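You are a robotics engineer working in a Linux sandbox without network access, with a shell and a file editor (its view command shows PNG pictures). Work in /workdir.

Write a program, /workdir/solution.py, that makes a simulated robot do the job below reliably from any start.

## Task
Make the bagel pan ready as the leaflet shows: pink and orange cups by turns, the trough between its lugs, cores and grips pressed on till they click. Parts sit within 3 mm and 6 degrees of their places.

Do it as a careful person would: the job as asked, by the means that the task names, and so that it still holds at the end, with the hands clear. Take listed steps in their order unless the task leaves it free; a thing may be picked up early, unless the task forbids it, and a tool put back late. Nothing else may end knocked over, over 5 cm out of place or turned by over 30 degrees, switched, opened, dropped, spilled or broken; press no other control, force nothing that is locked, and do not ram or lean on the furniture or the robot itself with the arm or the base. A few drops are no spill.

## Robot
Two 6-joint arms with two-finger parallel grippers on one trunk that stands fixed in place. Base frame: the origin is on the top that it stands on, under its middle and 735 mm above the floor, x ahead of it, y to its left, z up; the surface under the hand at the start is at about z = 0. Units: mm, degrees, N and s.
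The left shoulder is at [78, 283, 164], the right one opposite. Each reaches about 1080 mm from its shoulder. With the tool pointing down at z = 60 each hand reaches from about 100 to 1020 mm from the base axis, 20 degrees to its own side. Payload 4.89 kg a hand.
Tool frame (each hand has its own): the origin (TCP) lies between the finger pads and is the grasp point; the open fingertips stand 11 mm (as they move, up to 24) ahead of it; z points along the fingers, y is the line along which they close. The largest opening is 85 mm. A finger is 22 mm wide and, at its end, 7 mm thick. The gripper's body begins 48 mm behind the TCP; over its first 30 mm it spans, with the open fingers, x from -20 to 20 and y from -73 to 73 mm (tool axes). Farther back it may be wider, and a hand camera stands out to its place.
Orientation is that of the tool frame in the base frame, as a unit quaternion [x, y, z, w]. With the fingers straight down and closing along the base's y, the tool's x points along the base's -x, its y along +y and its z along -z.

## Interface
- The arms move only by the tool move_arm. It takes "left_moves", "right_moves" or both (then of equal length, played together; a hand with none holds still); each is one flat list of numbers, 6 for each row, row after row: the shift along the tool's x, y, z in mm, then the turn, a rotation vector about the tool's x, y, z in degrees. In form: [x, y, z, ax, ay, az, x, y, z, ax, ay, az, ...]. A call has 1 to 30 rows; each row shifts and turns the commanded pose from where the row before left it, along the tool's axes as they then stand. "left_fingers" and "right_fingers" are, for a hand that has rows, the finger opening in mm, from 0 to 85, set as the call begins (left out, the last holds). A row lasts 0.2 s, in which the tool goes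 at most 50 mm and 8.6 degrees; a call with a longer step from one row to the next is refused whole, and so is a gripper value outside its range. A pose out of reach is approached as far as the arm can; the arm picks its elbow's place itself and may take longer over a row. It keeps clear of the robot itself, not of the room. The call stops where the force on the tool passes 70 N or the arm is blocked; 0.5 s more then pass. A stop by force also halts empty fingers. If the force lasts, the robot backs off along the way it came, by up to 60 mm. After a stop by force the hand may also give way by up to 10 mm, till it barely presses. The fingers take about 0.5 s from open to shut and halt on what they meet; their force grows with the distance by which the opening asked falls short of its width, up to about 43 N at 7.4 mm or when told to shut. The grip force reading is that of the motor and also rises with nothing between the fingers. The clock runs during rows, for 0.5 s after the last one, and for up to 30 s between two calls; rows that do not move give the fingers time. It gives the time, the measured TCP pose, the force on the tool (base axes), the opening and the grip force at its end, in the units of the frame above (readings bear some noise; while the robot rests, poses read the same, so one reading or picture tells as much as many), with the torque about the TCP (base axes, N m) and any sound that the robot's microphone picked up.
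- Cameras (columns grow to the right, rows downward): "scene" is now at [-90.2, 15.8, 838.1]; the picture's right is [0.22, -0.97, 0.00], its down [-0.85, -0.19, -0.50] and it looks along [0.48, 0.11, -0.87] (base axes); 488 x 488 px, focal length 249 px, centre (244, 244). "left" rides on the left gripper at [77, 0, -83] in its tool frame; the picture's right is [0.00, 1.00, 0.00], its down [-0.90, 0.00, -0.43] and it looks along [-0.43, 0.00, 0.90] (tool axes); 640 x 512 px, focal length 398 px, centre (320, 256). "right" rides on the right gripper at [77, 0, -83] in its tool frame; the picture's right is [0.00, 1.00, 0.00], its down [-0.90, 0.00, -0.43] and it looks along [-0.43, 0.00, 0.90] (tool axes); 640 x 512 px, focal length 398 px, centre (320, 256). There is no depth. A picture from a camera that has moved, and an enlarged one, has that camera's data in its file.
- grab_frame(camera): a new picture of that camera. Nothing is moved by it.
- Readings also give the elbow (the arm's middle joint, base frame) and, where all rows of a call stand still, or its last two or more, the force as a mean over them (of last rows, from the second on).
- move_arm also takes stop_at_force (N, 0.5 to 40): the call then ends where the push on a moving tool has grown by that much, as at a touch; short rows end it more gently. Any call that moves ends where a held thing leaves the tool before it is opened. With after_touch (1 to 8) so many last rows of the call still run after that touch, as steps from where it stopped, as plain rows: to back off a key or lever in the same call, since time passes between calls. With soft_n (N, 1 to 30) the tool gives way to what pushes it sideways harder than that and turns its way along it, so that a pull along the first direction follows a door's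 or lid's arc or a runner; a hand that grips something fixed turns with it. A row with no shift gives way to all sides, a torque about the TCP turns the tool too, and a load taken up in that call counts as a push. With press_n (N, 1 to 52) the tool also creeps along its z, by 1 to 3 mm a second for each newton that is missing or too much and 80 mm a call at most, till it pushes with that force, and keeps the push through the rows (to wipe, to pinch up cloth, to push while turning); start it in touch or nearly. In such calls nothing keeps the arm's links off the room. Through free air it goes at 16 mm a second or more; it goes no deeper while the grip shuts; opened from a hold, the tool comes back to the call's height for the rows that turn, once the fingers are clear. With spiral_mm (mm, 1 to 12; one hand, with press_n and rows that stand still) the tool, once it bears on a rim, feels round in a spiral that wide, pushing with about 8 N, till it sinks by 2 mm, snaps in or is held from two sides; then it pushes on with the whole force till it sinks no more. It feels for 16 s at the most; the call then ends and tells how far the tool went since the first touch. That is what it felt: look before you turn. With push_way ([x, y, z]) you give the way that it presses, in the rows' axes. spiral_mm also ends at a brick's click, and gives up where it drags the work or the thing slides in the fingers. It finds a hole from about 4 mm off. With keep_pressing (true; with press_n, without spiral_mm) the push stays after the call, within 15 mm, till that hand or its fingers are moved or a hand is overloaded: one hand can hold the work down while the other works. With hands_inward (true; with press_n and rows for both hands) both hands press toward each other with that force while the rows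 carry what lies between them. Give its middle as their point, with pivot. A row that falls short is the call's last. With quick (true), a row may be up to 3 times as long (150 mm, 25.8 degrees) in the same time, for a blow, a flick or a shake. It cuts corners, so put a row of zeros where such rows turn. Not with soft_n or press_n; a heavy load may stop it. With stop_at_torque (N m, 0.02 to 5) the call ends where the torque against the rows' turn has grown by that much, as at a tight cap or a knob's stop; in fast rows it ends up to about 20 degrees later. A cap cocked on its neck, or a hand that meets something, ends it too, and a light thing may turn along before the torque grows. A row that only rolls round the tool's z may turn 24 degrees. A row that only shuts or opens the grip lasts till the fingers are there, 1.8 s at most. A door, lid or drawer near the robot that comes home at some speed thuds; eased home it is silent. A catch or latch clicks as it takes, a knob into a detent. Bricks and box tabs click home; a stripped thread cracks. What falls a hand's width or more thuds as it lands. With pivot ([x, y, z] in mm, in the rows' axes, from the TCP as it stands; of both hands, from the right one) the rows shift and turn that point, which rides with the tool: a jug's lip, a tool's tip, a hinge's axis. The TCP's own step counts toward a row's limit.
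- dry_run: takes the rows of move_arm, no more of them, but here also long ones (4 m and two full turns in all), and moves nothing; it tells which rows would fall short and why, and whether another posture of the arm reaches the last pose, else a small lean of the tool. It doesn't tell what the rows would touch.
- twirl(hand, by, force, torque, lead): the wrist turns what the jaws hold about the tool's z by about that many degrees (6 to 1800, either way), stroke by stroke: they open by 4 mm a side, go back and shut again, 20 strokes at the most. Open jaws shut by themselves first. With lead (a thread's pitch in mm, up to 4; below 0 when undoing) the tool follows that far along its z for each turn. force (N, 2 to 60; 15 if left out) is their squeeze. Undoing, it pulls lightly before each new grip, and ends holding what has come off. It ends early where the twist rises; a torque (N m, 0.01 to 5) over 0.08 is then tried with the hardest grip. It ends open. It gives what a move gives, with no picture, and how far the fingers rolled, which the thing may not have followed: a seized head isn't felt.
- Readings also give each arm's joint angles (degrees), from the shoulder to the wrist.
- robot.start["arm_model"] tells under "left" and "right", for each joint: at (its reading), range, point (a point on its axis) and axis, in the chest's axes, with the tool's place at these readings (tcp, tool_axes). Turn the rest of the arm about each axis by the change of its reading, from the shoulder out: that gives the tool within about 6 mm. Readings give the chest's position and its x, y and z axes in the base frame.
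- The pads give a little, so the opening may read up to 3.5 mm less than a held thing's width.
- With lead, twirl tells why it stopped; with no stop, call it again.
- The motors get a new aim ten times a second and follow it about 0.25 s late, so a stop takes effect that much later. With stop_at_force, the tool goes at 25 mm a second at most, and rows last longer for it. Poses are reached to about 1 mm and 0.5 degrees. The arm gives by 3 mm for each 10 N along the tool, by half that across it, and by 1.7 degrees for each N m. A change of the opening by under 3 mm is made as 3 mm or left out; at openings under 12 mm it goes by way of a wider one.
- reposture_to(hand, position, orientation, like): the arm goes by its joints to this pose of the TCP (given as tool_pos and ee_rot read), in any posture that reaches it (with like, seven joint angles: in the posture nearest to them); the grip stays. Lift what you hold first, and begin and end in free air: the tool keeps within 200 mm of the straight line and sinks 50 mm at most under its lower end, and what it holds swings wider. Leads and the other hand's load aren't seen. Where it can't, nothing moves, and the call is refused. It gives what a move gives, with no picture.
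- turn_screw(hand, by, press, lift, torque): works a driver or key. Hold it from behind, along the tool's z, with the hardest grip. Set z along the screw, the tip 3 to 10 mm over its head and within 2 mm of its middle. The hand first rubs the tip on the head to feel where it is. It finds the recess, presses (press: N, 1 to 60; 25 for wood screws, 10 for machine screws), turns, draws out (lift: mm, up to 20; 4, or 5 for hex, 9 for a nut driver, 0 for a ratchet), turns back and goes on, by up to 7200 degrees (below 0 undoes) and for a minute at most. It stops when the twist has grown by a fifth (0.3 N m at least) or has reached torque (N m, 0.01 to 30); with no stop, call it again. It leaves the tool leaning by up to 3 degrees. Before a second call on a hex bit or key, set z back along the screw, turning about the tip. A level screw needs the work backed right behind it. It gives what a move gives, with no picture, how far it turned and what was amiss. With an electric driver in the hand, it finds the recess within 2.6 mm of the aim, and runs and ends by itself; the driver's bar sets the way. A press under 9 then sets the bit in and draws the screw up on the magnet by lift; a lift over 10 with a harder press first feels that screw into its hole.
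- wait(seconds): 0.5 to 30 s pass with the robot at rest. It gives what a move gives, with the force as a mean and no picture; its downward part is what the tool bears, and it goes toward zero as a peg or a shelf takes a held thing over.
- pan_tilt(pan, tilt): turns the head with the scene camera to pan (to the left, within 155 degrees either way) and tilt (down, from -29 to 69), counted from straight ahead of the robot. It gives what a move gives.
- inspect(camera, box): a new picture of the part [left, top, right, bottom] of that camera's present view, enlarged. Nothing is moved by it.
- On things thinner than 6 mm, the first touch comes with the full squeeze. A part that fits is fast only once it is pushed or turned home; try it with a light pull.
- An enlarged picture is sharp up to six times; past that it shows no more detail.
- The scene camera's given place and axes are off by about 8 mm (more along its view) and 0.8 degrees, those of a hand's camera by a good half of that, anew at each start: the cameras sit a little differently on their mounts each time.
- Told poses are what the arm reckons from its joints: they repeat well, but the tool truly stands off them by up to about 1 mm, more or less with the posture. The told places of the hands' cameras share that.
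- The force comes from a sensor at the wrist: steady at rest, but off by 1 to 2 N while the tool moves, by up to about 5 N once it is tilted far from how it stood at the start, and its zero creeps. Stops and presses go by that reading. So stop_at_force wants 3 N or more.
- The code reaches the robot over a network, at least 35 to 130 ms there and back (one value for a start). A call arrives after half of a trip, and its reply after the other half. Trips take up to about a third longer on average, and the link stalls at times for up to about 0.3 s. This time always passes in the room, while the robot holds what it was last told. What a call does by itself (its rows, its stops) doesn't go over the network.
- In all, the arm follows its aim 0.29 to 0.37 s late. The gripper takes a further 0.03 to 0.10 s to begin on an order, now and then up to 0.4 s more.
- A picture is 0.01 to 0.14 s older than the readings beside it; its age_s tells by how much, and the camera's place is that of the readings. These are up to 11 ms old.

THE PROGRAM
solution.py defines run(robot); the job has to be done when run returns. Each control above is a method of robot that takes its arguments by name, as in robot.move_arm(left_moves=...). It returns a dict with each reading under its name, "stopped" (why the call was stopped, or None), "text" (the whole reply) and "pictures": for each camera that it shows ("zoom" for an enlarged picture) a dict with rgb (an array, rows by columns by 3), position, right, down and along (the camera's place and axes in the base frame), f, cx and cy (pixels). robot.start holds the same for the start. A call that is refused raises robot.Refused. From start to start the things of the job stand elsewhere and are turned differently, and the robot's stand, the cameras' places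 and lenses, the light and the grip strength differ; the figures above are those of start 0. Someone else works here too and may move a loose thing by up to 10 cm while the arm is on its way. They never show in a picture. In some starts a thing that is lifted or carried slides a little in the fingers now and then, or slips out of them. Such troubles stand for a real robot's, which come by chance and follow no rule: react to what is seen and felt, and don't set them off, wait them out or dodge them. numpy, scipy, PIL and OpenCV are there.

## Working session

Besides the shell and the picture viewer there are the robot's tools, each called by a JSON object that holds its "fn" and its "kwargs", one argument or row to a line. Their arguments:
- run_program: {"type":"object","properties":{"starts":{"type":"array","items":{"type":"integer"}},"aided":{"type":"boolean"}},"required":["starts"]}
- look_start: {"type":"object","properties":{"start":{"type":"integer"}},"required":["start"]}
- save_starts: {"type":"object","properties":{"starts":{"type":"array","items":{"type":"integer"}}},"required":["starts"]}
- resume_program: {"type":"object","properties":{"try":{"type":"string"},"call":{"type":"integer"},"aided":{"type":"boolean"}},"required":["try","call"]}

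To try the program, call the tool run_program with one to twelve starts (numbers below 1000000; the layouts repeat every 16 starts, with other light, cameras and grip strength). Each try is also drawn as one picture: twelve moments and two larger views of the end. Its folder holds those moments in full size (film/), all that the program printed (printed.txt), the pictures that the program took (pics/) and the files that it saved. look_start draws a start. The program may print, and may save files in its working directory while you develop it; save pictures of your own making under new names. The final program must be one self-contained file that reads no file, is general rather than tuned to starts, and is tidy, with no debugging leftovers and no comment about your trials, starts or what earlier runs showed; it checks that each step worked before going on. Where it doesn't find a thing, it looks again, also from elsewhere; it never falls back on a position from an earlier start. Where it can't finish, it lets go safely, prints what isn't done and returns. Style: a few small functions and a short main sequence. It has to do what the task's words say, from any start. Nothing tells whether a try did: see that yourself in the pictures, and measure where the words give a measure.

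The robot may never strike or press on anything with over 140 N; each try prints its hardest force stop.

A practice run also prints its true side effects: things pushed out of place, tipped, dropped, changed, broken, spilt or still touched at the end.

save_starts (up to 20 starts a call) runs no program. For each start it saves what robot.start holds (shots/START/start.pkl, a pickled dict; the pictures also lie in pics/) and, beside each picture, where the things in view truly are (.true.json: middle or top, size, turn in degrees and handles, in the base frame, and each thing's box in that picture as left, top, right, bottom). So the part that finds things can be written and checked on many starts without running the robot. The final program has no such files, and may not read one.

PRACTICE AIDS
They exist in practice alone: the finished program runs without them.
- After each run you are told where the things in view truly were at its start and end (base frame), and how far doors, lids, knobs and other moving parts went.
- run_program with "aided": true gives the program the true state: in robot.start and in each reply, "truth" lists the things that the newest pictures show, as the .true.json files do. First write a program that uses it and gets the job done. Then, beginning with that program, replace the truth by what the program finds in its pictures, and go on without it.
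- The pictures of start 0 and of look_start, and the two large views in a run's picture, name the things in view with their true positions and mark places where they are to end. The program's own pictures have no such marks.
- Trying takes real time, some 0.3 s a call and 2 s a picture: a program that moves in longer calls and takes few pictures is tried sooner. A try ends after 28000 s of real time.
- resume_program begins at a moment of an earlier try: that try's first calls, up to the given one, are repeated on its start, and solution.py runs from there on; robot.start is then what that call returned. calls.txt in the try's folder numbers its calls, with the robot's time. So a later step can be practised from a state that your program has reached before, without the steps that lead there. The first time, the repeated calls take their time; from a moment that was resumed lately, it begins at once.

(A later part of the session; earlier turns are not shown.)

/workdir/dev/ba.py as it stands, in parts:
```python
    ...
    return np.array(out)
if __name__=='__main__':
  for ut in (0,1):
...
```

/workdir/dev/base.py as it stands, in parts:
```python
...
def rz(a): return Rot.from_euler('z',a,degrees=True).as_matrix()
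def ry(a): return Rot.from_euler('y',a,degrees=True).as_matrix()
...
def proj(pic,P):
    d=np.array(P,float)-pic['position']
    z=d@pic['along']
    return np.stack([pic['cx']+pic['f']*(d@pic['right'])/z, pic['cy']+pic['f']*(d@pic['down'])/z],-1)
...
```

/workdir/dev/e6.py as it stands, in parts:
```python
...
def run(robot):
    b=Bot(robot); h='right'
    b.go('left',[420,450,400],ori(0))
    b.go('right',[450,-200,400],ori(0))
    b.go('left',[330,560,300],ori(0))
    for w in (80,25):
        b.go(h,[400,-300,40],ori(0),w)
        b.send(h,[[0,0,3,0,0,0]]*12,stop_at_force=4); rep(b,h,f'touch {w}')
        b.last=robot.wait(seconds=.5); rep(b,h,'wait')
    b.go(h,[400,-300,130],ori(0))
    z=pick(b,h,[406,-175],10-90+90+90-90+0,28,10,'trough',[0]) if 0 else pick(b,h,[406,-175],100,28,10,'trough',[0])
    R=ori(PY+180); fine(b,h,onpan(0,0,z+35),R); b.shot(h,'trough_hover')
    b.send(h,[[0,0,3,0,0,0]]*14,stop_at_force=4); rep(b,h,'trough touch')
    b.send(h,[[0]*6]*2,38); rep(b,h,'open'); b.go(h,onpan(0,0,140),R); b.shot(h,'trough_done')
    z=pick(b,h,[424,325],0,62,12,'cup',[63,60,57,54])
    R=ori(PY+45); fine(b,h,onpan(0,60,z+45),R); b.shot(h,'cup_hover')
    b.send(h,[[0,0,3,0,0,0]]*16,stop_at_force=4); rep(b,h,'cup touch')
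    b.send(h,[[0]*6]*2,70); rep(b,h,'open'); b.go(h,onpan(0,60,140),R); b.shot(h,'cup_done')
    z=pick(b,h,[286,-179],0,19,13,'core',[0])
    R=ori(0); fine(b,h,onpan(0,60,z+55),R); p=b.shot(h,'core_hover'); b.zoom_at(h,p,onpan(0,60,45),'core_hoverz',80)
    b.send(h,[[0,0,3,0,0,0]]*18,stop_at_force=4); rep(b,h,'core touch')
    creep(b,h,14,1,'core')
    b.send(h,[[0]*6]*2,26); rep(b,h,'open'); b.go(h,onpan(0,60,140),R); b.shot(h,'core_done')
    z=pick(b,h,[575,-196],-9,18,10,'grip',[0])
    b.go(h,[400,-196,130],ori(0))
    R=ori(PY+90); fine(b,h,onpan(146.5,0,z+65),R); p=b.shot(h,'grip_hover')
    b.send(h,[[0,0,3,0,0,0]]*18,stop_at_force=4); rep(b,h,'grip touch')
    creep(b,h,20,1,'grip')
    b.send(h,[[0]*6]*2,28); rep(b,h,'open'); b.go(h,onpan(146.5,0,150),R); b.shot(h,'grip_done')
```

View /workdir/pics/m.png

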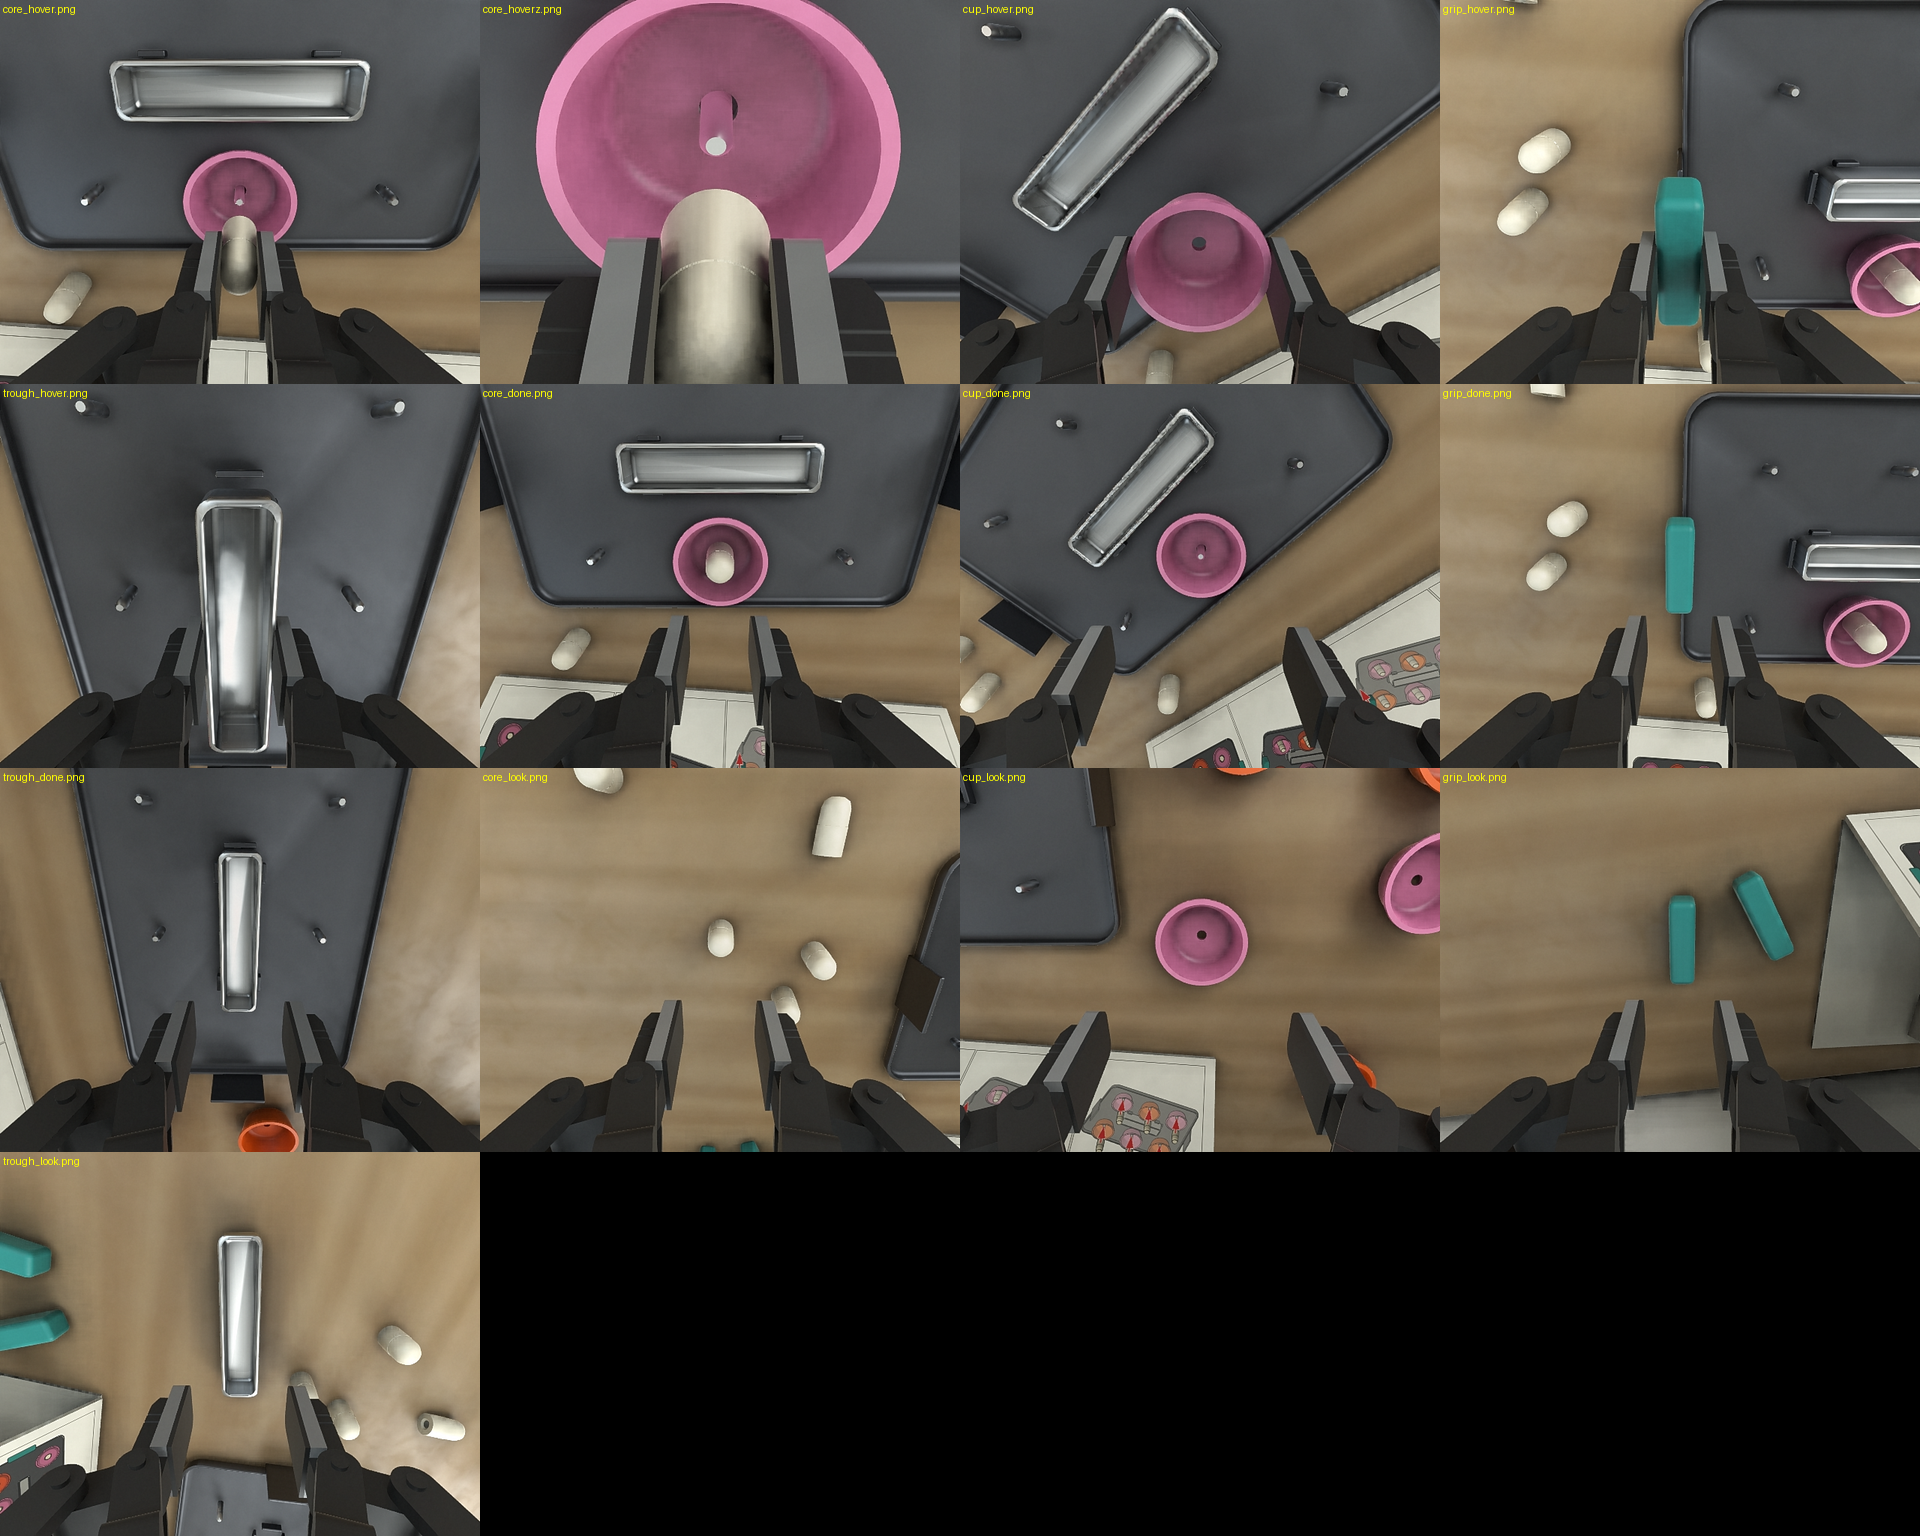

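```bash
cd /workdir; cat > dev/g1.py <<'E'
exec(open('dev/base.py').read())
al=np.array([-np.sin(np.radians(25.5)),0,np.cos(np.radians(25.5))])
MN=np.array([[0,1,0],[-al[2],0,al[0]],al]).T
X=np.array([1.091,0.1,-0.094,0.123,0.355,-0.181])
def load(f):
    z=pickle.load(open(f,'rb')); M=np.array([z['right'],z['down'],z['along']]).T; R=M@MN.T
    z['position']=z['position']+R@X[:3]; M=R@Rot.from_rotvec(X[3:],degrees=True).as_matrix()@MN
    z['right'],z['down'],z['along']=M.T; return z
def ray(z,u,v):
    d=z['along']+z['right']*(u-z['cx'])/z['f']+z['down']*(v-z['cy'])/z['f']; return z['position'],d/np.linalg.norm(d)
def at(z,u,v,h):
    p,d=ray(z,u,v); return p+d*(h-p[2])/d[2]
C=np.array([328.51,119.78,-.4]); RP=rz(-89.46)
def pan(P): return np.round((P-C)@RP,2)
if __name__=='__main__':
    r='runs/003_start0/'
    z=load(r+'a_tab.pkl')
    for h in(39.6,): print('tab',[pan(at(z,u,v,h)) for u,v in[(244,281),(262,281),(252,124.5),(252,438)]])
    z=load(r+'a_tab.pkl'); print('edge',[pan(at(z,351,60,h)) for h in (4,6,8,10,12)])
    z=load(r+'d_tab.pkl'); print('edge',[pan(at(z,100,255,h)) for h in (4,6,8,10,12)])
    z=load(r+'b_lugs.pkl')
    for h in(8,9,10): print('lug',h,[pan(at(z,u,v,h)) for u,v in[(207,330),(232,330),(220,406),(314,214),(432,214),(370,225),(370,453)]])
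    print('lugfoot',[pan(at(z,u,v,3.6)) for u,v in[(370,180),(370,406),(218,231)]])
    z=load(r+'b_pin.pkl'); print('pin',[pan(at(z,u,v,23.6)) for u,v in[(300,338),(335,338)]],[pan(at(z,u,v,3.6)) for u,v in[(322,272),(368,272)]])
    z=load(r+'f_cup.pkl')
E
python3 dev/g1.py
cat > dev/g2.py <<'E'
exec(open('dev/g1.py').read().split("if __name__")[0])
from scipy.optimize import least_squares
from scipy.ndimage import map_coordinates, gaussian_filter1d
import glob
def rrect(a,b,r,z,n=12):
    t=np.linspace(0,np.pi/2,n); out=[]
    for k,(sx,sy) in enumerate([(1,1),(-1,1),(-1,-1),(1,-1)]):
        out.append(np.stack([sx*(a-r)+r*np.cos(t+k*np.pi/2),sy*(b-r)+r*np.sin(t+k*np.pi/2),z+0*t],-1))
    return np.vstack(out)
def hull(z,P): 
    uv=proj(z,P); return uv[cv2.convexHull(uv.astype(np.float32),returnPoints=False)[:,0]]
def edges(z,P,w,reach,th=5):
    H=hull(z,P); H2=np.vstack([H,H[:1]]); s=np.r_[0,np.cumsum(np.linalg.norm(np.diff(H2,axis=0),axis=1))]
    t=np.arange(0,s[-1],4.); i=np.searchsorted(s,t,'right')-1; d=H2[i+1]-H2[i]; d/=np.linalg.norm(d,axis=1)[:,None]
    q=H2[i]+d*(t-s[i])[:,None]; n=np.stack([d[:,1],-d[:,0]],-1)
    if ((q-q.mean(0))*n).sum()<0: n=-n
    ok=(q>reach+4).all(1)&(q<np.array([640,512])-reach-4).all(1); q,n=q[ok],n[ok]
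    o=np.arange(-reach,reach+.01,.25); S=q[:,None]+o[:,None]*n[:,None]-.5
    F=z['rgb'].astype(float)@w
    g=-gaussian_filter1d(map_coordinates(F,[S[...,1],S[...,0]],order=1),3,axis=1,order=1)*4
    k=g.argmax(1); ok=(g.max(1)>th)&(k>0)&(k<len(o)-1)
    return (q+o[k][:,None]*n)[ok]
def dist(z,P,E):
    H=hull(z,P); d=np.roll(H,-1,0)-H; d/=np.linalg.norm(d,axis=1)[:,None]; n=np.stack([d[:,1],-d[:,0]],-1)
    if ((H-H.mean(0))*n).sum()<0: n=-n
    return ((E[:,None]-H)*n).sum(-1).max(1)*np.linalg.norm(P.mean(0)-z['position'])/z['f']
def fit(Z,model,x,w,reach=(12,5,3),prior=.05):
    x0=np.array(x,float)
    for rc in reach:
        E=[edges(z,model(x,i),np.array(w),rc) for i,z in enumerate(Z)]
        s=least_squares(lambda x:np.concatenate([dist(z,model(x,i),e) for i,(z,e) in enumerate(zip(Z,E)) if len(e)]+[(x-x0)*prior]),x,loss='cauchy',f_scale=.15,diff_step=None); x=s.x
    print(np.round(x,2),'med',np.median(np.abs(s.fun)).round(3),len(s.fun)); return x
if __name__=='__main__':
    Z=[load(f) for f in sorted(glob.glob('runs/004_start0/v??.pkl'))]+[load(f'runs/008_start0/{n}.pkl') for n in('core_done','cup_done','grip_done','trough_done')]
    def panm(x,i):
        a,b,r,zb,rb=x[3:8]
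        P=np.vstack([rrect(a-rb+rb*np.cos(t),b-rb+rb*np.cos(t),r-rb+rb*np.cos(t),zb+rb*np.sin(t),8) for t in np.radians([-30,-10,10,30,50,70])])
        return P@rz(x[2]).T+[x[0],x[1],-.4]
    fit(Z,panm,[328.5,119.8,-89.46,145,104,18,9,2.5],[-1,-.3,.6],(5,3))
    r='runs/003_start0/'
    def core(x): return np.vstack([rrect(r,r,r,h,10) for r,h in[(x[0],0),(x[0],17),(x[1],x[2]),(x[3],x[4]),(x[5],x[6])]])
    Z=[load(r+'c_lying.pkl'),load(r+'c_stand.pkl')]
    fit(Z,lambda x,i:[(core(x[5:])-[0,0,17])@(rz(x[2])@ry(90)).T+[x[0],x[1],9.1],core(x[5:])+[x[3],x[4],-.4]][i],[212.6,-107.6,176,304.6,-105.6,9.5,9,28,7.5,32,3.5,34],[0,0,1],(15,6,4))
    def grip(x):
        a,b,h,r=x; return np.vstack([rrect(a-r+r*np.cos(t),b-r+r*np.cos(t),r*np.cos(t)+.01,zz,5) for t in np.radians([0,22,45,67,90]) for zz in(r-r*np.sin(t),h-r+r*np.sin(t))])
    Z=[load(r+'e_grips.pkl'),load('runs/008_start0/grip_look.pkl')]
    fit(Z,lambda x,i:grip(x[3:])@rz(x[2]).T+[x[0],x[1],-.4],[575.6,-196.6,-9,31,9,26,3],[-1,1,0],(12,6,4))
    Z=[load('runs/008_start0/cup_look.pkl'),load(r+'a_top.pkl')]
    fit(Z,lambda x,i:np.vstack([rrect(r,r,r,h,12) for r,h in[(x[2],x[3]),(x[2],x[3]-2),(x[4],0)]])+[x[0],x[1],-.4],[424.6,324.4,31,24,23],[.5,-1,.5],(8,4,3))
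    z=load('runs/008_start0/core_hoverz.pkl')
    print('cup rim',[pan(at(z,u,v,27.6)) for u,v in[(75,194),(101,194),(534,194),(561,194)]])
    z=load('runs/008_start0/cup_look.pkl'); print('hole',[at(z,u,v,3.6).round(1) for u,v in[(316,223),(329,223)]])
    z=load('runs/008_start0/core_hover.pkl'); print('trough',[pan(at(z,u,v,27.6)) for u,v in[(146,100),(493,100),(320,81),(320,162)]])
E
python3 dev/g2.py
```

```text
tab [array([ 1.4767e+02, -5.0000e-02,  4.0000e+01]), array([ 1.4493e+02, -3.0000e-02,  4.0000e+01]), array([146.48, -23.82,  40.  ]), array([146.43,  23.77,  40.  ])]
edge [array([147.49, -37.58,   4.4 ]), array([146.59, -37.36,   6.4 ]), array([145.68, -37.13,   8.4 ]), array([144.78, -36.9 ,  10.4 ]), array([143.88, -36.68,  12.4 ])]
edge [array([146.95, -47.32,   4.4 ]), array([146.22, -47.14,   6.4 ]), array([145.48, -46.96,   8.4 ]), array([144.74, -46.79,  10.4 ]), array([144.  , -46.61,  12.4 ])]
lug 8 [array([64.23,  1.26,  8.4 ]), array([61.15,  1.27,  8.4 ]), array([62.75, 12.5 ,  8.4 ]), array([ 51.22, -15.  ,   8.4 ]), array([ 37.11, -14.91,   8.4 ]), array([ 44.49, -13.45,   8.4 ]), array([43.75, 19.79,  8.4 ])]
lug 9 [array([64.21,  0.61,  9.4 ]), array([61.15,  0.63,  9.4 ]), array([62.73, 11.8 ,  9.4 ]), array([ 51.26, -15.56,   9.4 ]), array([ 37.22, -15.48,   9.4 ]), array([ 44.57, -14.02,   9.4 ]), array([43.82, 19.05,  9.4 ])]
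lug 10 [array([ 6.418e+01, -3.000e-02,  1.040e+01]), array([ 6.114e+01, -1.000e-02,  1.040e+01]), array([62.71, 11.1 , 10.4 ]), array([ 51.3 , -16.12,  10.4 ]), array([ 37.33, -16.04,  10.4 ]), array([ 44.64, -14.59,  10.4 ]), array([43.9 , 18.32, 10.4 ])]
lugfoot [array([ 44.31, -17.2 ,   4.  ]), array([43.57, 15.68,  4.  ]), array([ 62.8 , -10.21,   4.  ])]
pin [array([ 90.24, -59.83,  24.  ]), array([ 86.65, -59.81,  24.  ])] [array([ 90.56, -60.32,   4.  ]), array([ 85.42, -60.29,   4.  ])]
[327.43 121.18 -89.43 144.47 103.5   18.13   7.1    7.83] med 0.215 4644
[ 213.12 -107.75  176.29  305.26 -105.46    9.55    8.98   28.3     7.53
   32.12    4.07   34.12] med 0.025 437
[ 575.7  -197.37   -8.76   31.05    9.02   25.87    4.08] med 0.047 286
[423.83 324.38  31.37  26.08  16.  ] med 0.112 156
cup rim [array([31.04, 57.85, 28.  ]), array([27.67, 57.85, 28.  ]), array([-28.46,  57.86,  28.  ]), array([-31.96,  57.86,  28.  ])]
hole [array([424.6, 320.9,   3.6]), array([424.6, 328.1,   3.6])]
trough [array([59.56, -7.8 , 28.  ]), array([-59.81,  -7.76,  28.  ]), array([ -0.31, -13.76,  28.  ]), array([-0.31, 13.45, 28.  ])]
```

```bash
cd /workdir; ls; ls dev runs shots | head -80; cat dev/base.py; cat dev/kin.py
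```

```text
dev
mont.py
pics
runs
shots
show_truth.py
solution.py
start0
dev:
ba.py
base.py
e1.py
e2.py
e3.py
e4.py
e5.py
e6.py
g1.py
g2.py
k1.py
k2.py
kin.py
m1.py

runs:
002_start0
003_start0
004_start0
005_start1
006_start1
007_start1
008_start0

shots:
0
1
10
11
12
13
14
15
2
3
4
5
6
7
8
9
import numpy as np, cv2, pickle
from scipy.spatial.transform import Rotation as Rot
from PIL import Image

DOWN = np.array([[-1.,0,0],[0,1,0],[0,0,-1]])
def rz(a): return Rot.from_euler('z',a,degrees=True).as_matrix()
def ry(a): return Rot.from_euler('y',a,degrees=True).as_matrix()
def rx(a): return Rot.from_euler('x',a,degrees=True).as_matrix()
def ori(yaw=0,tilt=0): return rz(yaw)@DOWN@ry(tilt)
LOG=None
def log(*a):
    global LOG
    if LOG is None: LOG=open('log.txt','w')
    print(*a,file=LOG,flush=True)
class Bot:
    def __init__(s,robot):
        s.r=robot; s.last=robot.start; s.log=[]
    def pose(s,h):
        return np.array(s.last[h+'_tool_pos']), Rot.from_quat(s.last[h+'_ee_rot']).as_matrix()
    def rows(s,h,way,step=45,turn=8):
        p,R=s.pose(h); out=[]
        for q,Q in way:
            q=np.array(q,float); rv=Rot.from_matrix(R.T@Q).as_rotvec()
            n=max(1,int(np.ceil(max(np.linalg.norm(q-p)/step,np.degrees(np.linalg.norm(rv))/turn))))
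            for i in range(n):
                out.append(list(R.T@(q-p)/n)+list(np.degrees(rv)/n)); R=R@Rot.from_rotvec(rv/n).as_matrix()
            p=q
        return out
    def send(s,h,rows,fingers=None,**kw):
        for i in range(0,len(rows),30):
            a={h+'_moves':[float(v) for r in rows[i:i+30] for v in r]}
            if fingers is not None: a[h+'_fingers']=fingers
            s.last=s.r.move_arm(**a,**kw)
            if s.last['stopped']: print('STOPPED',s.last['stopped']); break
        return s.last
    def go(s,h,p,R,fingers=None,step=45,turn=8,**kw):
        r=s.send(h,s.rows(h,[(p,R)],step,turn),fingers,**kw)
        q,Q=s.pose(h)
        log(h,'go',np.round(p,1),'err',np.round(q-p,1),np.round(Rot.from_matrix(R.T@Q).as_rotvec(degrees=True),2),'F',r[h+'_contact_force'],'w',r[h+'_gripper_width'],r[h+'_gripper_force'],r[h+'_joint angles'],'t',r['time_s'], extra(r))
        return r
    def shot(s,h,name,box=None):
        if box is None: pic=s.r.grab_frame(camera=h)['pictures'][h]
        else: pic=s.r.inspect(camera=h,box=[int(b) for b in box])['pictures']['zoom']
        Image.fromarray(pic['rgb']).save(name+'.png')
        d=dict(pic); d['hand']=h
        if h!='scene': d['pose']=s.pose(h)
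        pickle.dump(d,open(name+'.pkl','wb'))
        return d
    def zoom_at(s,h,pic,P,name,half=53):
        u,v=proj(pic,P); u=np.clip(u,half*1.25,640-half*1.25); v=np.clip(v,half,512-half)
        return s.shot(h,name,[u-half*1.25,v-half,u+half*1.25,v+half])
def extra(r):
    return [l for l in r['text'].split('\n') if not l.startswith(('left_','right_','chest','head','time_s','left joints','right joints'))]
def proj(pic,P):
    d=np.array(P,float)-pic['position']
    z=d@pic['along']
    return np.stack([pic['cx']+pic['f']*(d@pic['right'])/z, pic['cy']+pic['f']*(d@pic['down'])/z],-1)
CAM=np.array([77.,0,-83]); ALONG=np.array([-.4306,0,.9026])
def view_pose(P,R,dist):
    return np.array(P,float)-R@(CAM+ALONG*dist)
import numpy as np
SIDE = {"left": -1, "right": 1}
UP = np.array([0.0, 0.0, 1.0])
def frames(poses):
    yaw, tilt = np.radians(poses[..., 3]), np.radians(poses[..., 4])
    c, s, ct, st = np.cos(yaw), np.sin(yaw), np.cos(tilt), np.sin(tilt)
    x = np.stack([-c * ct, -s * ct, st], -1)
    y = np.stack([-s, c, 0 * c], -1)
    return np.stack([x, y, np.cross(x, y)], -1)
def unit(v): return v / np.linalg.norm(v, axis=-1, keepdims=True)
def arm(hand,poses):
    s=SIDE[hand]; R=frames(poses); z=R[...,2]
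    B=np.array([60.,-420*s,164]); W=poses[:,:3]-242*z
    d=W-B; r=np.hypot(d[:,0],d[:,1])
    h=np.arctan2(d[:,1],d[:,0])-s*np.arcsin(np.minimum(134/r,1))
    u=np.stack([np.cos(h),np.sin(h),0*h],-1); n=s*np.cross(UP,u)
    a5=s*unit(np.cross(z,n)); W1=W-100*a5; F=W1-127*n
    rho=((F-B)*u).sum(-1); zeta=(F-B)[:,2]; D=np.hypot(rho,zeta)
    a=np.arctan2(zeta,rho)+np.arccos(np.clip((425**2+D*D-392**2)/(850*D),-1,1))
    E=B+425*(np.cos(a)[:,None]*u+np.sin(a)[:,None]*UP)
    j6=np.degrees(np.arctan2((a5*R[...,1]).sum(-1),-(a5*R[...,0]).sum(-1)))
    j3=180-np.degrees(np.arccos(np.clip((425**2+392**2-D*D)/(2*425*392),-1,1)))
    return dict(B=B,W=W,W1=W1,F=F,E=E,n=n,u=u,a5=a5,R=R,j1=s*np.degrees(h),j2=90-np.degrees(a),j3=j3,j6=j6,z=z,r=r)
```

```bash
cd /workdir; cat dev/g1.py dev/g2.py dev/ba.py; cat dev/e6.py; cat show_truth.py mont.py
```

```text
exec(open('dev/base.py').read())
al=np.array([-np.sin(np.radians(25.5)),0,np.cos(np.radians(25.5))])
MN=np.array([[0,1,0],[-al[2],0,al[0]],al]).T
X=np.array([1.091,0.1,-0.094,0.123,0.355,-0.181])
def load(f):
    z=pickle.load(open(f,'rb')); M=np.array([z['right'],z['down'],z['along']]).T; R=M@MN.T
    z['position']=z['position']+R@X[:3]; M=R@Rot.from_rotvec(X[3:],degrees=True).as_matrix()@MN
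    z['right'],z['down'],z['along']=M.T; return z
def ray(z,u,v):
    d=z['along']+z['right']*(u-z['cx'])/z['f']+z['down']*(v-z['cy'])/z['f']; return z['position'],d/np.linalg.norm(d)
def at(z,u,v,h):
    p,d=ray(z,u,v); return p+d*(h-p[2])/d[2]
C=np.array([328.51,119.78,-.4]); RP=rz(-89.46)
def pan(P): return np.round((P-C)@RP,2)
if __name__=='__main__':
    r='runs/003_start0/'
    z=load(r+'a_tab.pkl')
    for h in(39.6,): print('tab',[pan(at(z,u,v,h)) for u,v in[(244,281),(262,281),(252,124.5),(252,438)]])
    z=load(r+'a_tab.pkl'); print('edge',[pan(at(z,351,60,h)) for h in (4,6,8,10,12)])
    z=load(r+'d_tab.pkl'); print('edge',[pan(at(z,100,255,h)) for h in (4,6,8,10,12)])
    z=load(r+'b_lugs.pkl')
    for h in(8,9,10): print('lug',h,[pan(at(z,u,v,h)) for u,v in[(207,330),(232,330),(220,406),(314,214),(432,214),(370,225),(370,453)]])
    print('lugfoot',[pan(at(z,u,v,3.6)) for u,v in[(370,180),(370,406),(218,231)]])
    z=load(r+'b_pin.pkl'); print('pin',[pan(at(z,u,v,23.6)) for u,v in[(300,338),(335,338)]],[pan(at(z,u,v,3.6)) for u,v in[(322,272),(368,272)]])
    z=load(r+'f_cup.pkl')
exec(open('dev/g1.py').read().split("if __name__")[0])
from scipy.optimize import least_squares
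from scipy.ndimage import map_coordinates, gaussian_filter1d
import glob
def rrect(a,b,r,z,n=12):
    t=np.linspace(0,np.pi/2,n); out=[]
    for k,(sx,sy) in enumerate([(1,1),(-1,1),(-1,-1),(1,-1)]):
        out.append(np.stack([sx*(a-r)+r*np.cos(t+k*np.pi/2),sy*(b-r)+r*np.sin(t+k*np.pi/2),z+0*t],-1))
    return np.vstack(out)
def hull(z,P): 
    uv=proj(z,P); return uv[cv2.convexHull(uv.astype(np.float32),returnPoints=False)[:,0]]
def edges(z,P,w,reach,th=5):
    H=hull(z,P); H2=np.vstack([H,H[:1]]); s=np.r_[0,np.cumsum(np.linalg.norm(np.diff(H2,axis=0),axis=1))]
    t=np.arange(0,s[-1],4.); i=np.searchsorted(s,t,'right')-1; d=H2[i+1]-H2[i]; d/=np.linalg.norm(d,axis=1)[:,None]
    q=H2[i]+d*(t-s[i])[:,None]; n=np.stack([d[:,1],-d[:,0]],-1)
    if ((q-q.mean(0))*n).sum()<0: n=-n
    ok=(q>reach+4).all(1)&(q<np.array([640,512])-reach-4).all(1); q,n=q[ok],n[ok]
    o=np.arange(-reach,reach+.01,.25); S=q[:,None]+o[:,None]*n[:,None]-.5
    F=z['rgb'].astype(float)@w
    g=-gaussian_filter1d(map_coordinates(F,[S[...,1],S[...,0]],order=1),3,axis=1,order=1)*4
    k=g.argmax(1); ok=(g.max(1)>th)&(k>0)&(k<len(o)-1)
    return (q+o[k][:,None]*n)[ok]
def dist(z,P,E):
    H=hull(z,P); d=np.roll(H,-1,0)-H; d/=np.linalg.norm(d,axis=1)[:,None]; n=np.stack([d[:,1],-d[:,0]],-1)
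    if ((H-H.mean(0))*n).sum()<0: n=-n
    return ((E[:,None]-H)*n).sum(-1).max(1)*np.linalg.norm(P.mean(0)-z['position'])/z['f']
def fit(Z,model,x,w,reach=(12,5,3),prior=.05):
    x0=np.array(x,float)
    for rc in reach:
        E=[edges(z,model(x,i),np.array(w),rc) for i,z in enumerate(Z)]
        s=least_squares(lambda x:np.concatenate([dist(z,model(x,i),e) for i,(z,e) in enumerate(zip(Z,E)) if len(e)]+[(x-x0)*prior]),x,loss='cauchy',f_scale=.15,diff_step=None); x=s.x
    print(np.round(x,2),'med',np.median(np.abs(s.fun)).round(3),len(s.fun)); return x
if __name__=='__main__':
    Z=[load(f) for f in sorted(glob.glob('runs/004_start0/v??.pkl'))]+[load(f'runs/008_start0/{n}.pkl') for n in('core_done','cup_done','grip_done','trough_done')]
    def panm(x,i):
        a,b,r,zb,rb=x[3:8]
        P=np.vstack([rrect(a-rb+rb*np.cos(t),b-rb+rb*np.cos(t),r-rb+rb*np.cos(t),zb+rb*np.sin(t),8) for t in np.radians([-30,-10,10,30,50,70])])
        return P@rz(x[2]).T+[x[0],x[1],-.4]
    fit(Z,panm,[328.5,119.8,-89.46,145,104,18,9,2.5],[-1,-.3,.6],(5,3))
    r='runs/003_start0/'
    def core(x): return np.vstack([rrect(r,r,r,h,10) for r,h in[(x[0],0),(x[0],17),(x[1],x[2]),(x[3],x[4]),(x[5],x[6])]])
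    Z=[load(r+'c_lying.pkl'),load(r+'c_stand.pkl')]
    fit(Z,lambda x,i:[(core(x[5:])-[0,0,17])@(rz(x[2])@ry(90)).T+[x[0],x[1],9.1],core(x[5:])+[x[3],x[4],-.4]][i],[212.6,-107.6,176,304.6,-105.6,9.5,9,28,7.5,32,3.5,34],[0,0,1],(15,6,4))
    def grip(x):
        a,b,h,r=x; return np.vstack([rrect(a-r+r*np.cos(t),b-r+r*np.cos(t),r*np.cos(t)+.01,zz,5) for t in np.radians([0,22,45,67,90]) for zz in(r-r*np.sin(t),h-r+r*np.sin(t))])
    Z=[load(r+'e_grips.pkl'),load('runs/008_start0/grip_look.pkl')]
    fit(Z,lambda x,i:grip(x[3:])@rz(x[2]).T+[x[0],x[1],-.4],[575.6,-196.6,-9,31,9,26,3],[-1,1,0],(12,6,4))
    Z=[load('runs/008_start0/cup_look.pkl'),load(r+'a_top.pkl')]
    fit(Z,lambda x,i:np.vstack([rrect(r,r,r,h,12) for r,h in[(x[2],x[3]),(x[2],x[3]-2),(x[4],0)]])+[x[0],x[1],-.4],[424.6,324.4,31,24,23],[.5,-1,.5],(8,4,3))
    z=load('runs/008_start0/core_hoverz.pkl')
    print('cup rim',[pan(at(z,u,v,27.6)) for u,v in[(75,194),(101,194),(534,194),(561,194)]])
    z=load('runs/008_start0/cup_look.pkl'); print('hole',[at(z,u,v,3.6).round(1) for u,v in[(316,223),(329,223)]])
    z=load('runs/008_start0/core_hover.pkl'); print('trough',[pan(at(z,u,v,27.6)) for u,v in[(146,100),(493,100),(320,81),(320,162)]])
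exec(open('dev/base.py').read())
import glob
from scipy.optimize import least_squares
r='runs/004_start0'
Z=[pickle.load(open(f,'rb')) for f in sorted(glob.glob(r+'/v??z.pkl'))]
al=np.array([-np.sin(np.radians(25.5)),0,np.cos(np.radians(25.5))])
MN=np.array([[0,1,0],[-al[2],0,al[0]],al]).T
pins=np.array([[x,y,20.] for x in(-90,0,90) for y in (-60,60)])@rz(-89).T+[328,120,0]
obs=[]
for k,z in enumerate(Z):
    g=z['rgb'].astype(float).mean(2)
    for j,P in enumerate(pins):
        u,v=proj(z,P)
        if not(30<u<610 and 30<v<482): continue
        u0,v0=int(u)-28,int(v)-28
        w=g[v0:v0+56,u0:u0+56]; w=cv2.resize(w,None,fx=4,fy=4,interpolation=cv2.INTER_CUBIC)
        sm=cv2.GaussianBlur(w,(0,0),8); iy,ix=np.unravel_index(sm.argmax(),sm.shape)
        th=(w[iy,ix]+np.median(w))/2
        n,l,st,c=cv2.connectedComponentsWithStats((w>th).astype(np.uint8))
        i=l[iy,ix]; d=(P-z['position']); dist=np.linalg.norm(d); dep=d@z['along']
        area=st[i,4]/16*(dep/z['f'])**2*(dep/dist)/(abs(d[2])/dist)
        if i and 9<area<16 and w[iy,ix]-np.median(w)>50: obs.append((k,j,u0+(c[i,0]+.5)/4,v0+(c[i,1]+.5)/4,area))
obs=np.array(obs); print(len(obs),np.sqrt(np.median(obs[:,4])/np.pi)*2)
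def cam(z,x,usetool):
    M=np.array([z['right'],z['down'],z['along']]).T; R=M@MN.T
    t=z['pose'][0] if usetool else z['position']-R@CAM
    return t+R@(CAM+x[:3]), R@Rot.from_rotvec(x[3:6],degrees=True).as_matrix()@MN
def res(x,usetool,nf):
    out=[]
    for k,j,u,v,a in obs:
        z=Z[int(k)]; c,M=cam(z,x,usetool); d=M.T@(x[10:].reshape(6,3)[int(j)]-c); n=d[:2]/d[2]
        ex=x[6:10]*nf
        n=n*(1+ex[0]+ex[1]*(n@n))
        out+=[z['cx']+ex[2]+z['f']*n[0]-u,z['cy']+ex[3]+z['f']*n[1]-v]
    return np.array(out)
if __name__=='__main__':
  for ut in (0,1):
    for nf in ([0,0,0,0],[1,0,0,0],[1,1,0,0],[1,1,1,1]):
        s=least_squares(res,np.r_[np.zeros(10),pins.ravel()],args=(ut,np.array(nf)),loss='soft_l1',f_scale=.3)
        print(ut,nf,'rms',np.sqrt(np.mean(s.fun**2)).round(3),np.round(s.x[:10],3))
        Q=s.x[10:].reshape(6,3); c=Q.mean(0); d=Q[4:].mean(0)-Q[:2].mean(0); yaw=np.degrees(np.arctan2(d[1],d[0]))
        print('   ',c.round(2),round(yaw,2),np.round((Q-c)@rz(yaw),2).tolist())
    for k in range(13): print(k,np.round(s.fun.reshape(-1,2)[obs[:,0]==k],1).tolist())
def tip(w): return 24.3-(57.15-np.sqrt(57.15**2-max(w/2-5.1,0)**2))*.957
def rep(b,h,tag):
    r=b.last; log('  ',tag,r[h+'_tool_pos'],r[h+'_ee_rot'],'F',r[h+'_contact_force'],'T',r[h+'_torque'],'w',r[h+'_gripper_width'],r[h+'_gripper_force'],'t',r['time_s'],extra(r))
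def fine(b,h,p,R):
    b.go(h,p,R); b.send(h,[[0]*6]); rep(b,h,'still'); b.go(h,p,R)
def creep(b,h,n,d,tag,fmax=35):
    for i in range(n):
        b.send(h,[[0,0,d,0,0,0],[0]*6,[0]*6]); rep(b,h,tag)
        if abs(b.last[h+'_contact_force'][2])>fmax: break
PAN=np.array([327.9,120.45,0]); PY=-89.38
def onpan(x,y,z): return PAN+rz(PY)@[x,y,z]
def pick(b,h,P,yaw,w,ztip,name,ws):
    R=ori(yaw); P=np.array([P[0],P[1],ztip+tip(w)])
    b.go(h,P+[0,0,100],R,w+12); b.send(h,[[0]*6]); b.shot(h,name+'_look')
    b.go(h,P,R)
    for x in ws: b.send(h,[[0]*6]*2,x); rep(b,h,f'close {x}')
    b.go(h,P+[0,0,90],R)
    return P[2]
def run(robot):
    b=Bot(robot); h='right'
    b.go('left',[420,450,400],ori(0))
    b.go('right',[450,-200,400],ori(0))
    b.go('left',[330,560,300],ori(0))
    for w in (80,25):
        b.go(h,[400,-300,40],ori(0),w)
        b.send(h,[[0,0,3,0,0,0]]*12,stop_at_force=4); rep(b,h,f'touch {w}')
        b.last=robot.wait(seconds=.5); rep(b,h,'wait')
    b.go(h,[400,-300,130],ori(0))
    z=pick(b,h,[406,-175],10-90+90+90-90+0,28,10,'trough',[0]) if 0 else pick(b,h,[406,-175],100,28,10,'trough',[0])
    R=ori(PY+180); fine(b,h,onpan(0,0,z+35),R); b.shot(h,'trough_hover')
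    b.send(h,[[0,0,3,0,0,0]]*14,stop_at_force=4); rep(b,h,'trough touch')
    b.send(h,[[0]*6]*2,38); rep(b,h,'open'); b.go(h,onpan(0,0,140),R); b.shot(h,'trough_done')
    z=pick(b,h,[424,325],0,62,12,'cup',[63,60,57,54])
    R=ori(PY+45); fine(b,h,onpan(0,60,z+45),R); b.shot(h,'cup_hover')
    b.send(h,[[0,0,3,0,0,0]]*16,stop_at_force=4); rep(b,h,'cup touch')
    b.send(h,[[0]*6]*2,70); rep(b,h,'open'); b.go(h,onpan(0,60,140),R); b.shot(h,'cup_done')
    z=pick(b,h,[286,-179],0,19,13,'core',[0])
    R=ori(0); fine(b,h,onpan(0,60,z+55),R); p=b.shot(h,'core_hover'); b.zoom_at(h,p,onpan(0,60,45),'core_hoverz',80)
    b.send(h,[[0,0,3,0,0,0]]*18,stop_at_force=4); rep(b,h,'core touch')
    creep(b,h,14,1,'core')
    b.send(h,[[0]*6]*2,26); rep(b,h,'open'); b.go(h,onpan(0,60,140),R); b.shot(h,'core_done')
    z=pick(b,h,[575,-196],-9,18,10,'grip',[0])
    b.go(h,[400,-196,130],ori(0))
    R=ori(PY+90); fine(b,h,onpan(146.5,0,z+65),R); p=b.shot(h,'grip_hover')
    b.send(h,[[0,0,3,0,0,0]]*18,stop_at_force=4); rep(b,h,'grip touch')
    creep(b,h,20,1,'grip')
    b.send(h,[[0]*6]*2,28); rep(b,h,'open'); b.go(h,onpan(146.5,0,150),R); b.shot(h,'grip_done')
import json,sys,pickle
for s in range(16):
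    d=pickle.load(open(f'shots/{s}/start.pkl','rb'))
    th={}
    for c in ['scene','left','right']:
        for t in json.load(open(f'shots/{s}/pics/000_{c}.true.json'))['things']:
            th[(t['name'],tuple(t['centre']))]=t
    print('---',s,d['left_tool_pos'],d['right_tool_pos'],d['head pan, tilt'],d['chest position'])
    for t in th.values():
        print('  ',t['name'],t['centre'],t['size'],t['yaw'],t['tilt'],t['foot_top_z'], {k:v for k,v in t.items() if k not in('name','centre','size','yaw','tilt','foot_top_z','box')} or '')
import sys
from PIL import Image, ImageDraw
out=sys.argv[1]; n=int(sys.argv[2]); fs=sys.argv[3:]
sc=1
if fs[0].startswith('s='): sc=float(fs[0][2:]); fs=fs[1:]
ims=[Image.open(f).convert('RGB') for f in fs]
ims=[i.resize((int(i.width*sc),int(i.height*sc)),Image.LANCZOS) for i in ims]
w=max(i.width for i in ims); h=max(i.height for i in ims)
W=Image.new('RGB',(w*n,h*((len(ims)+n-1)//n)))
d=ImageDraw.Draw(W)
for k,i in enumerate(ims):
    W.paste(i,((k%n)*w,(k//n)*h)); d.text(((k%n)*w+3,(k//n)*h+3),fs[k].split('/')[-1],fill=(255,255,0))
W.save(out)
```

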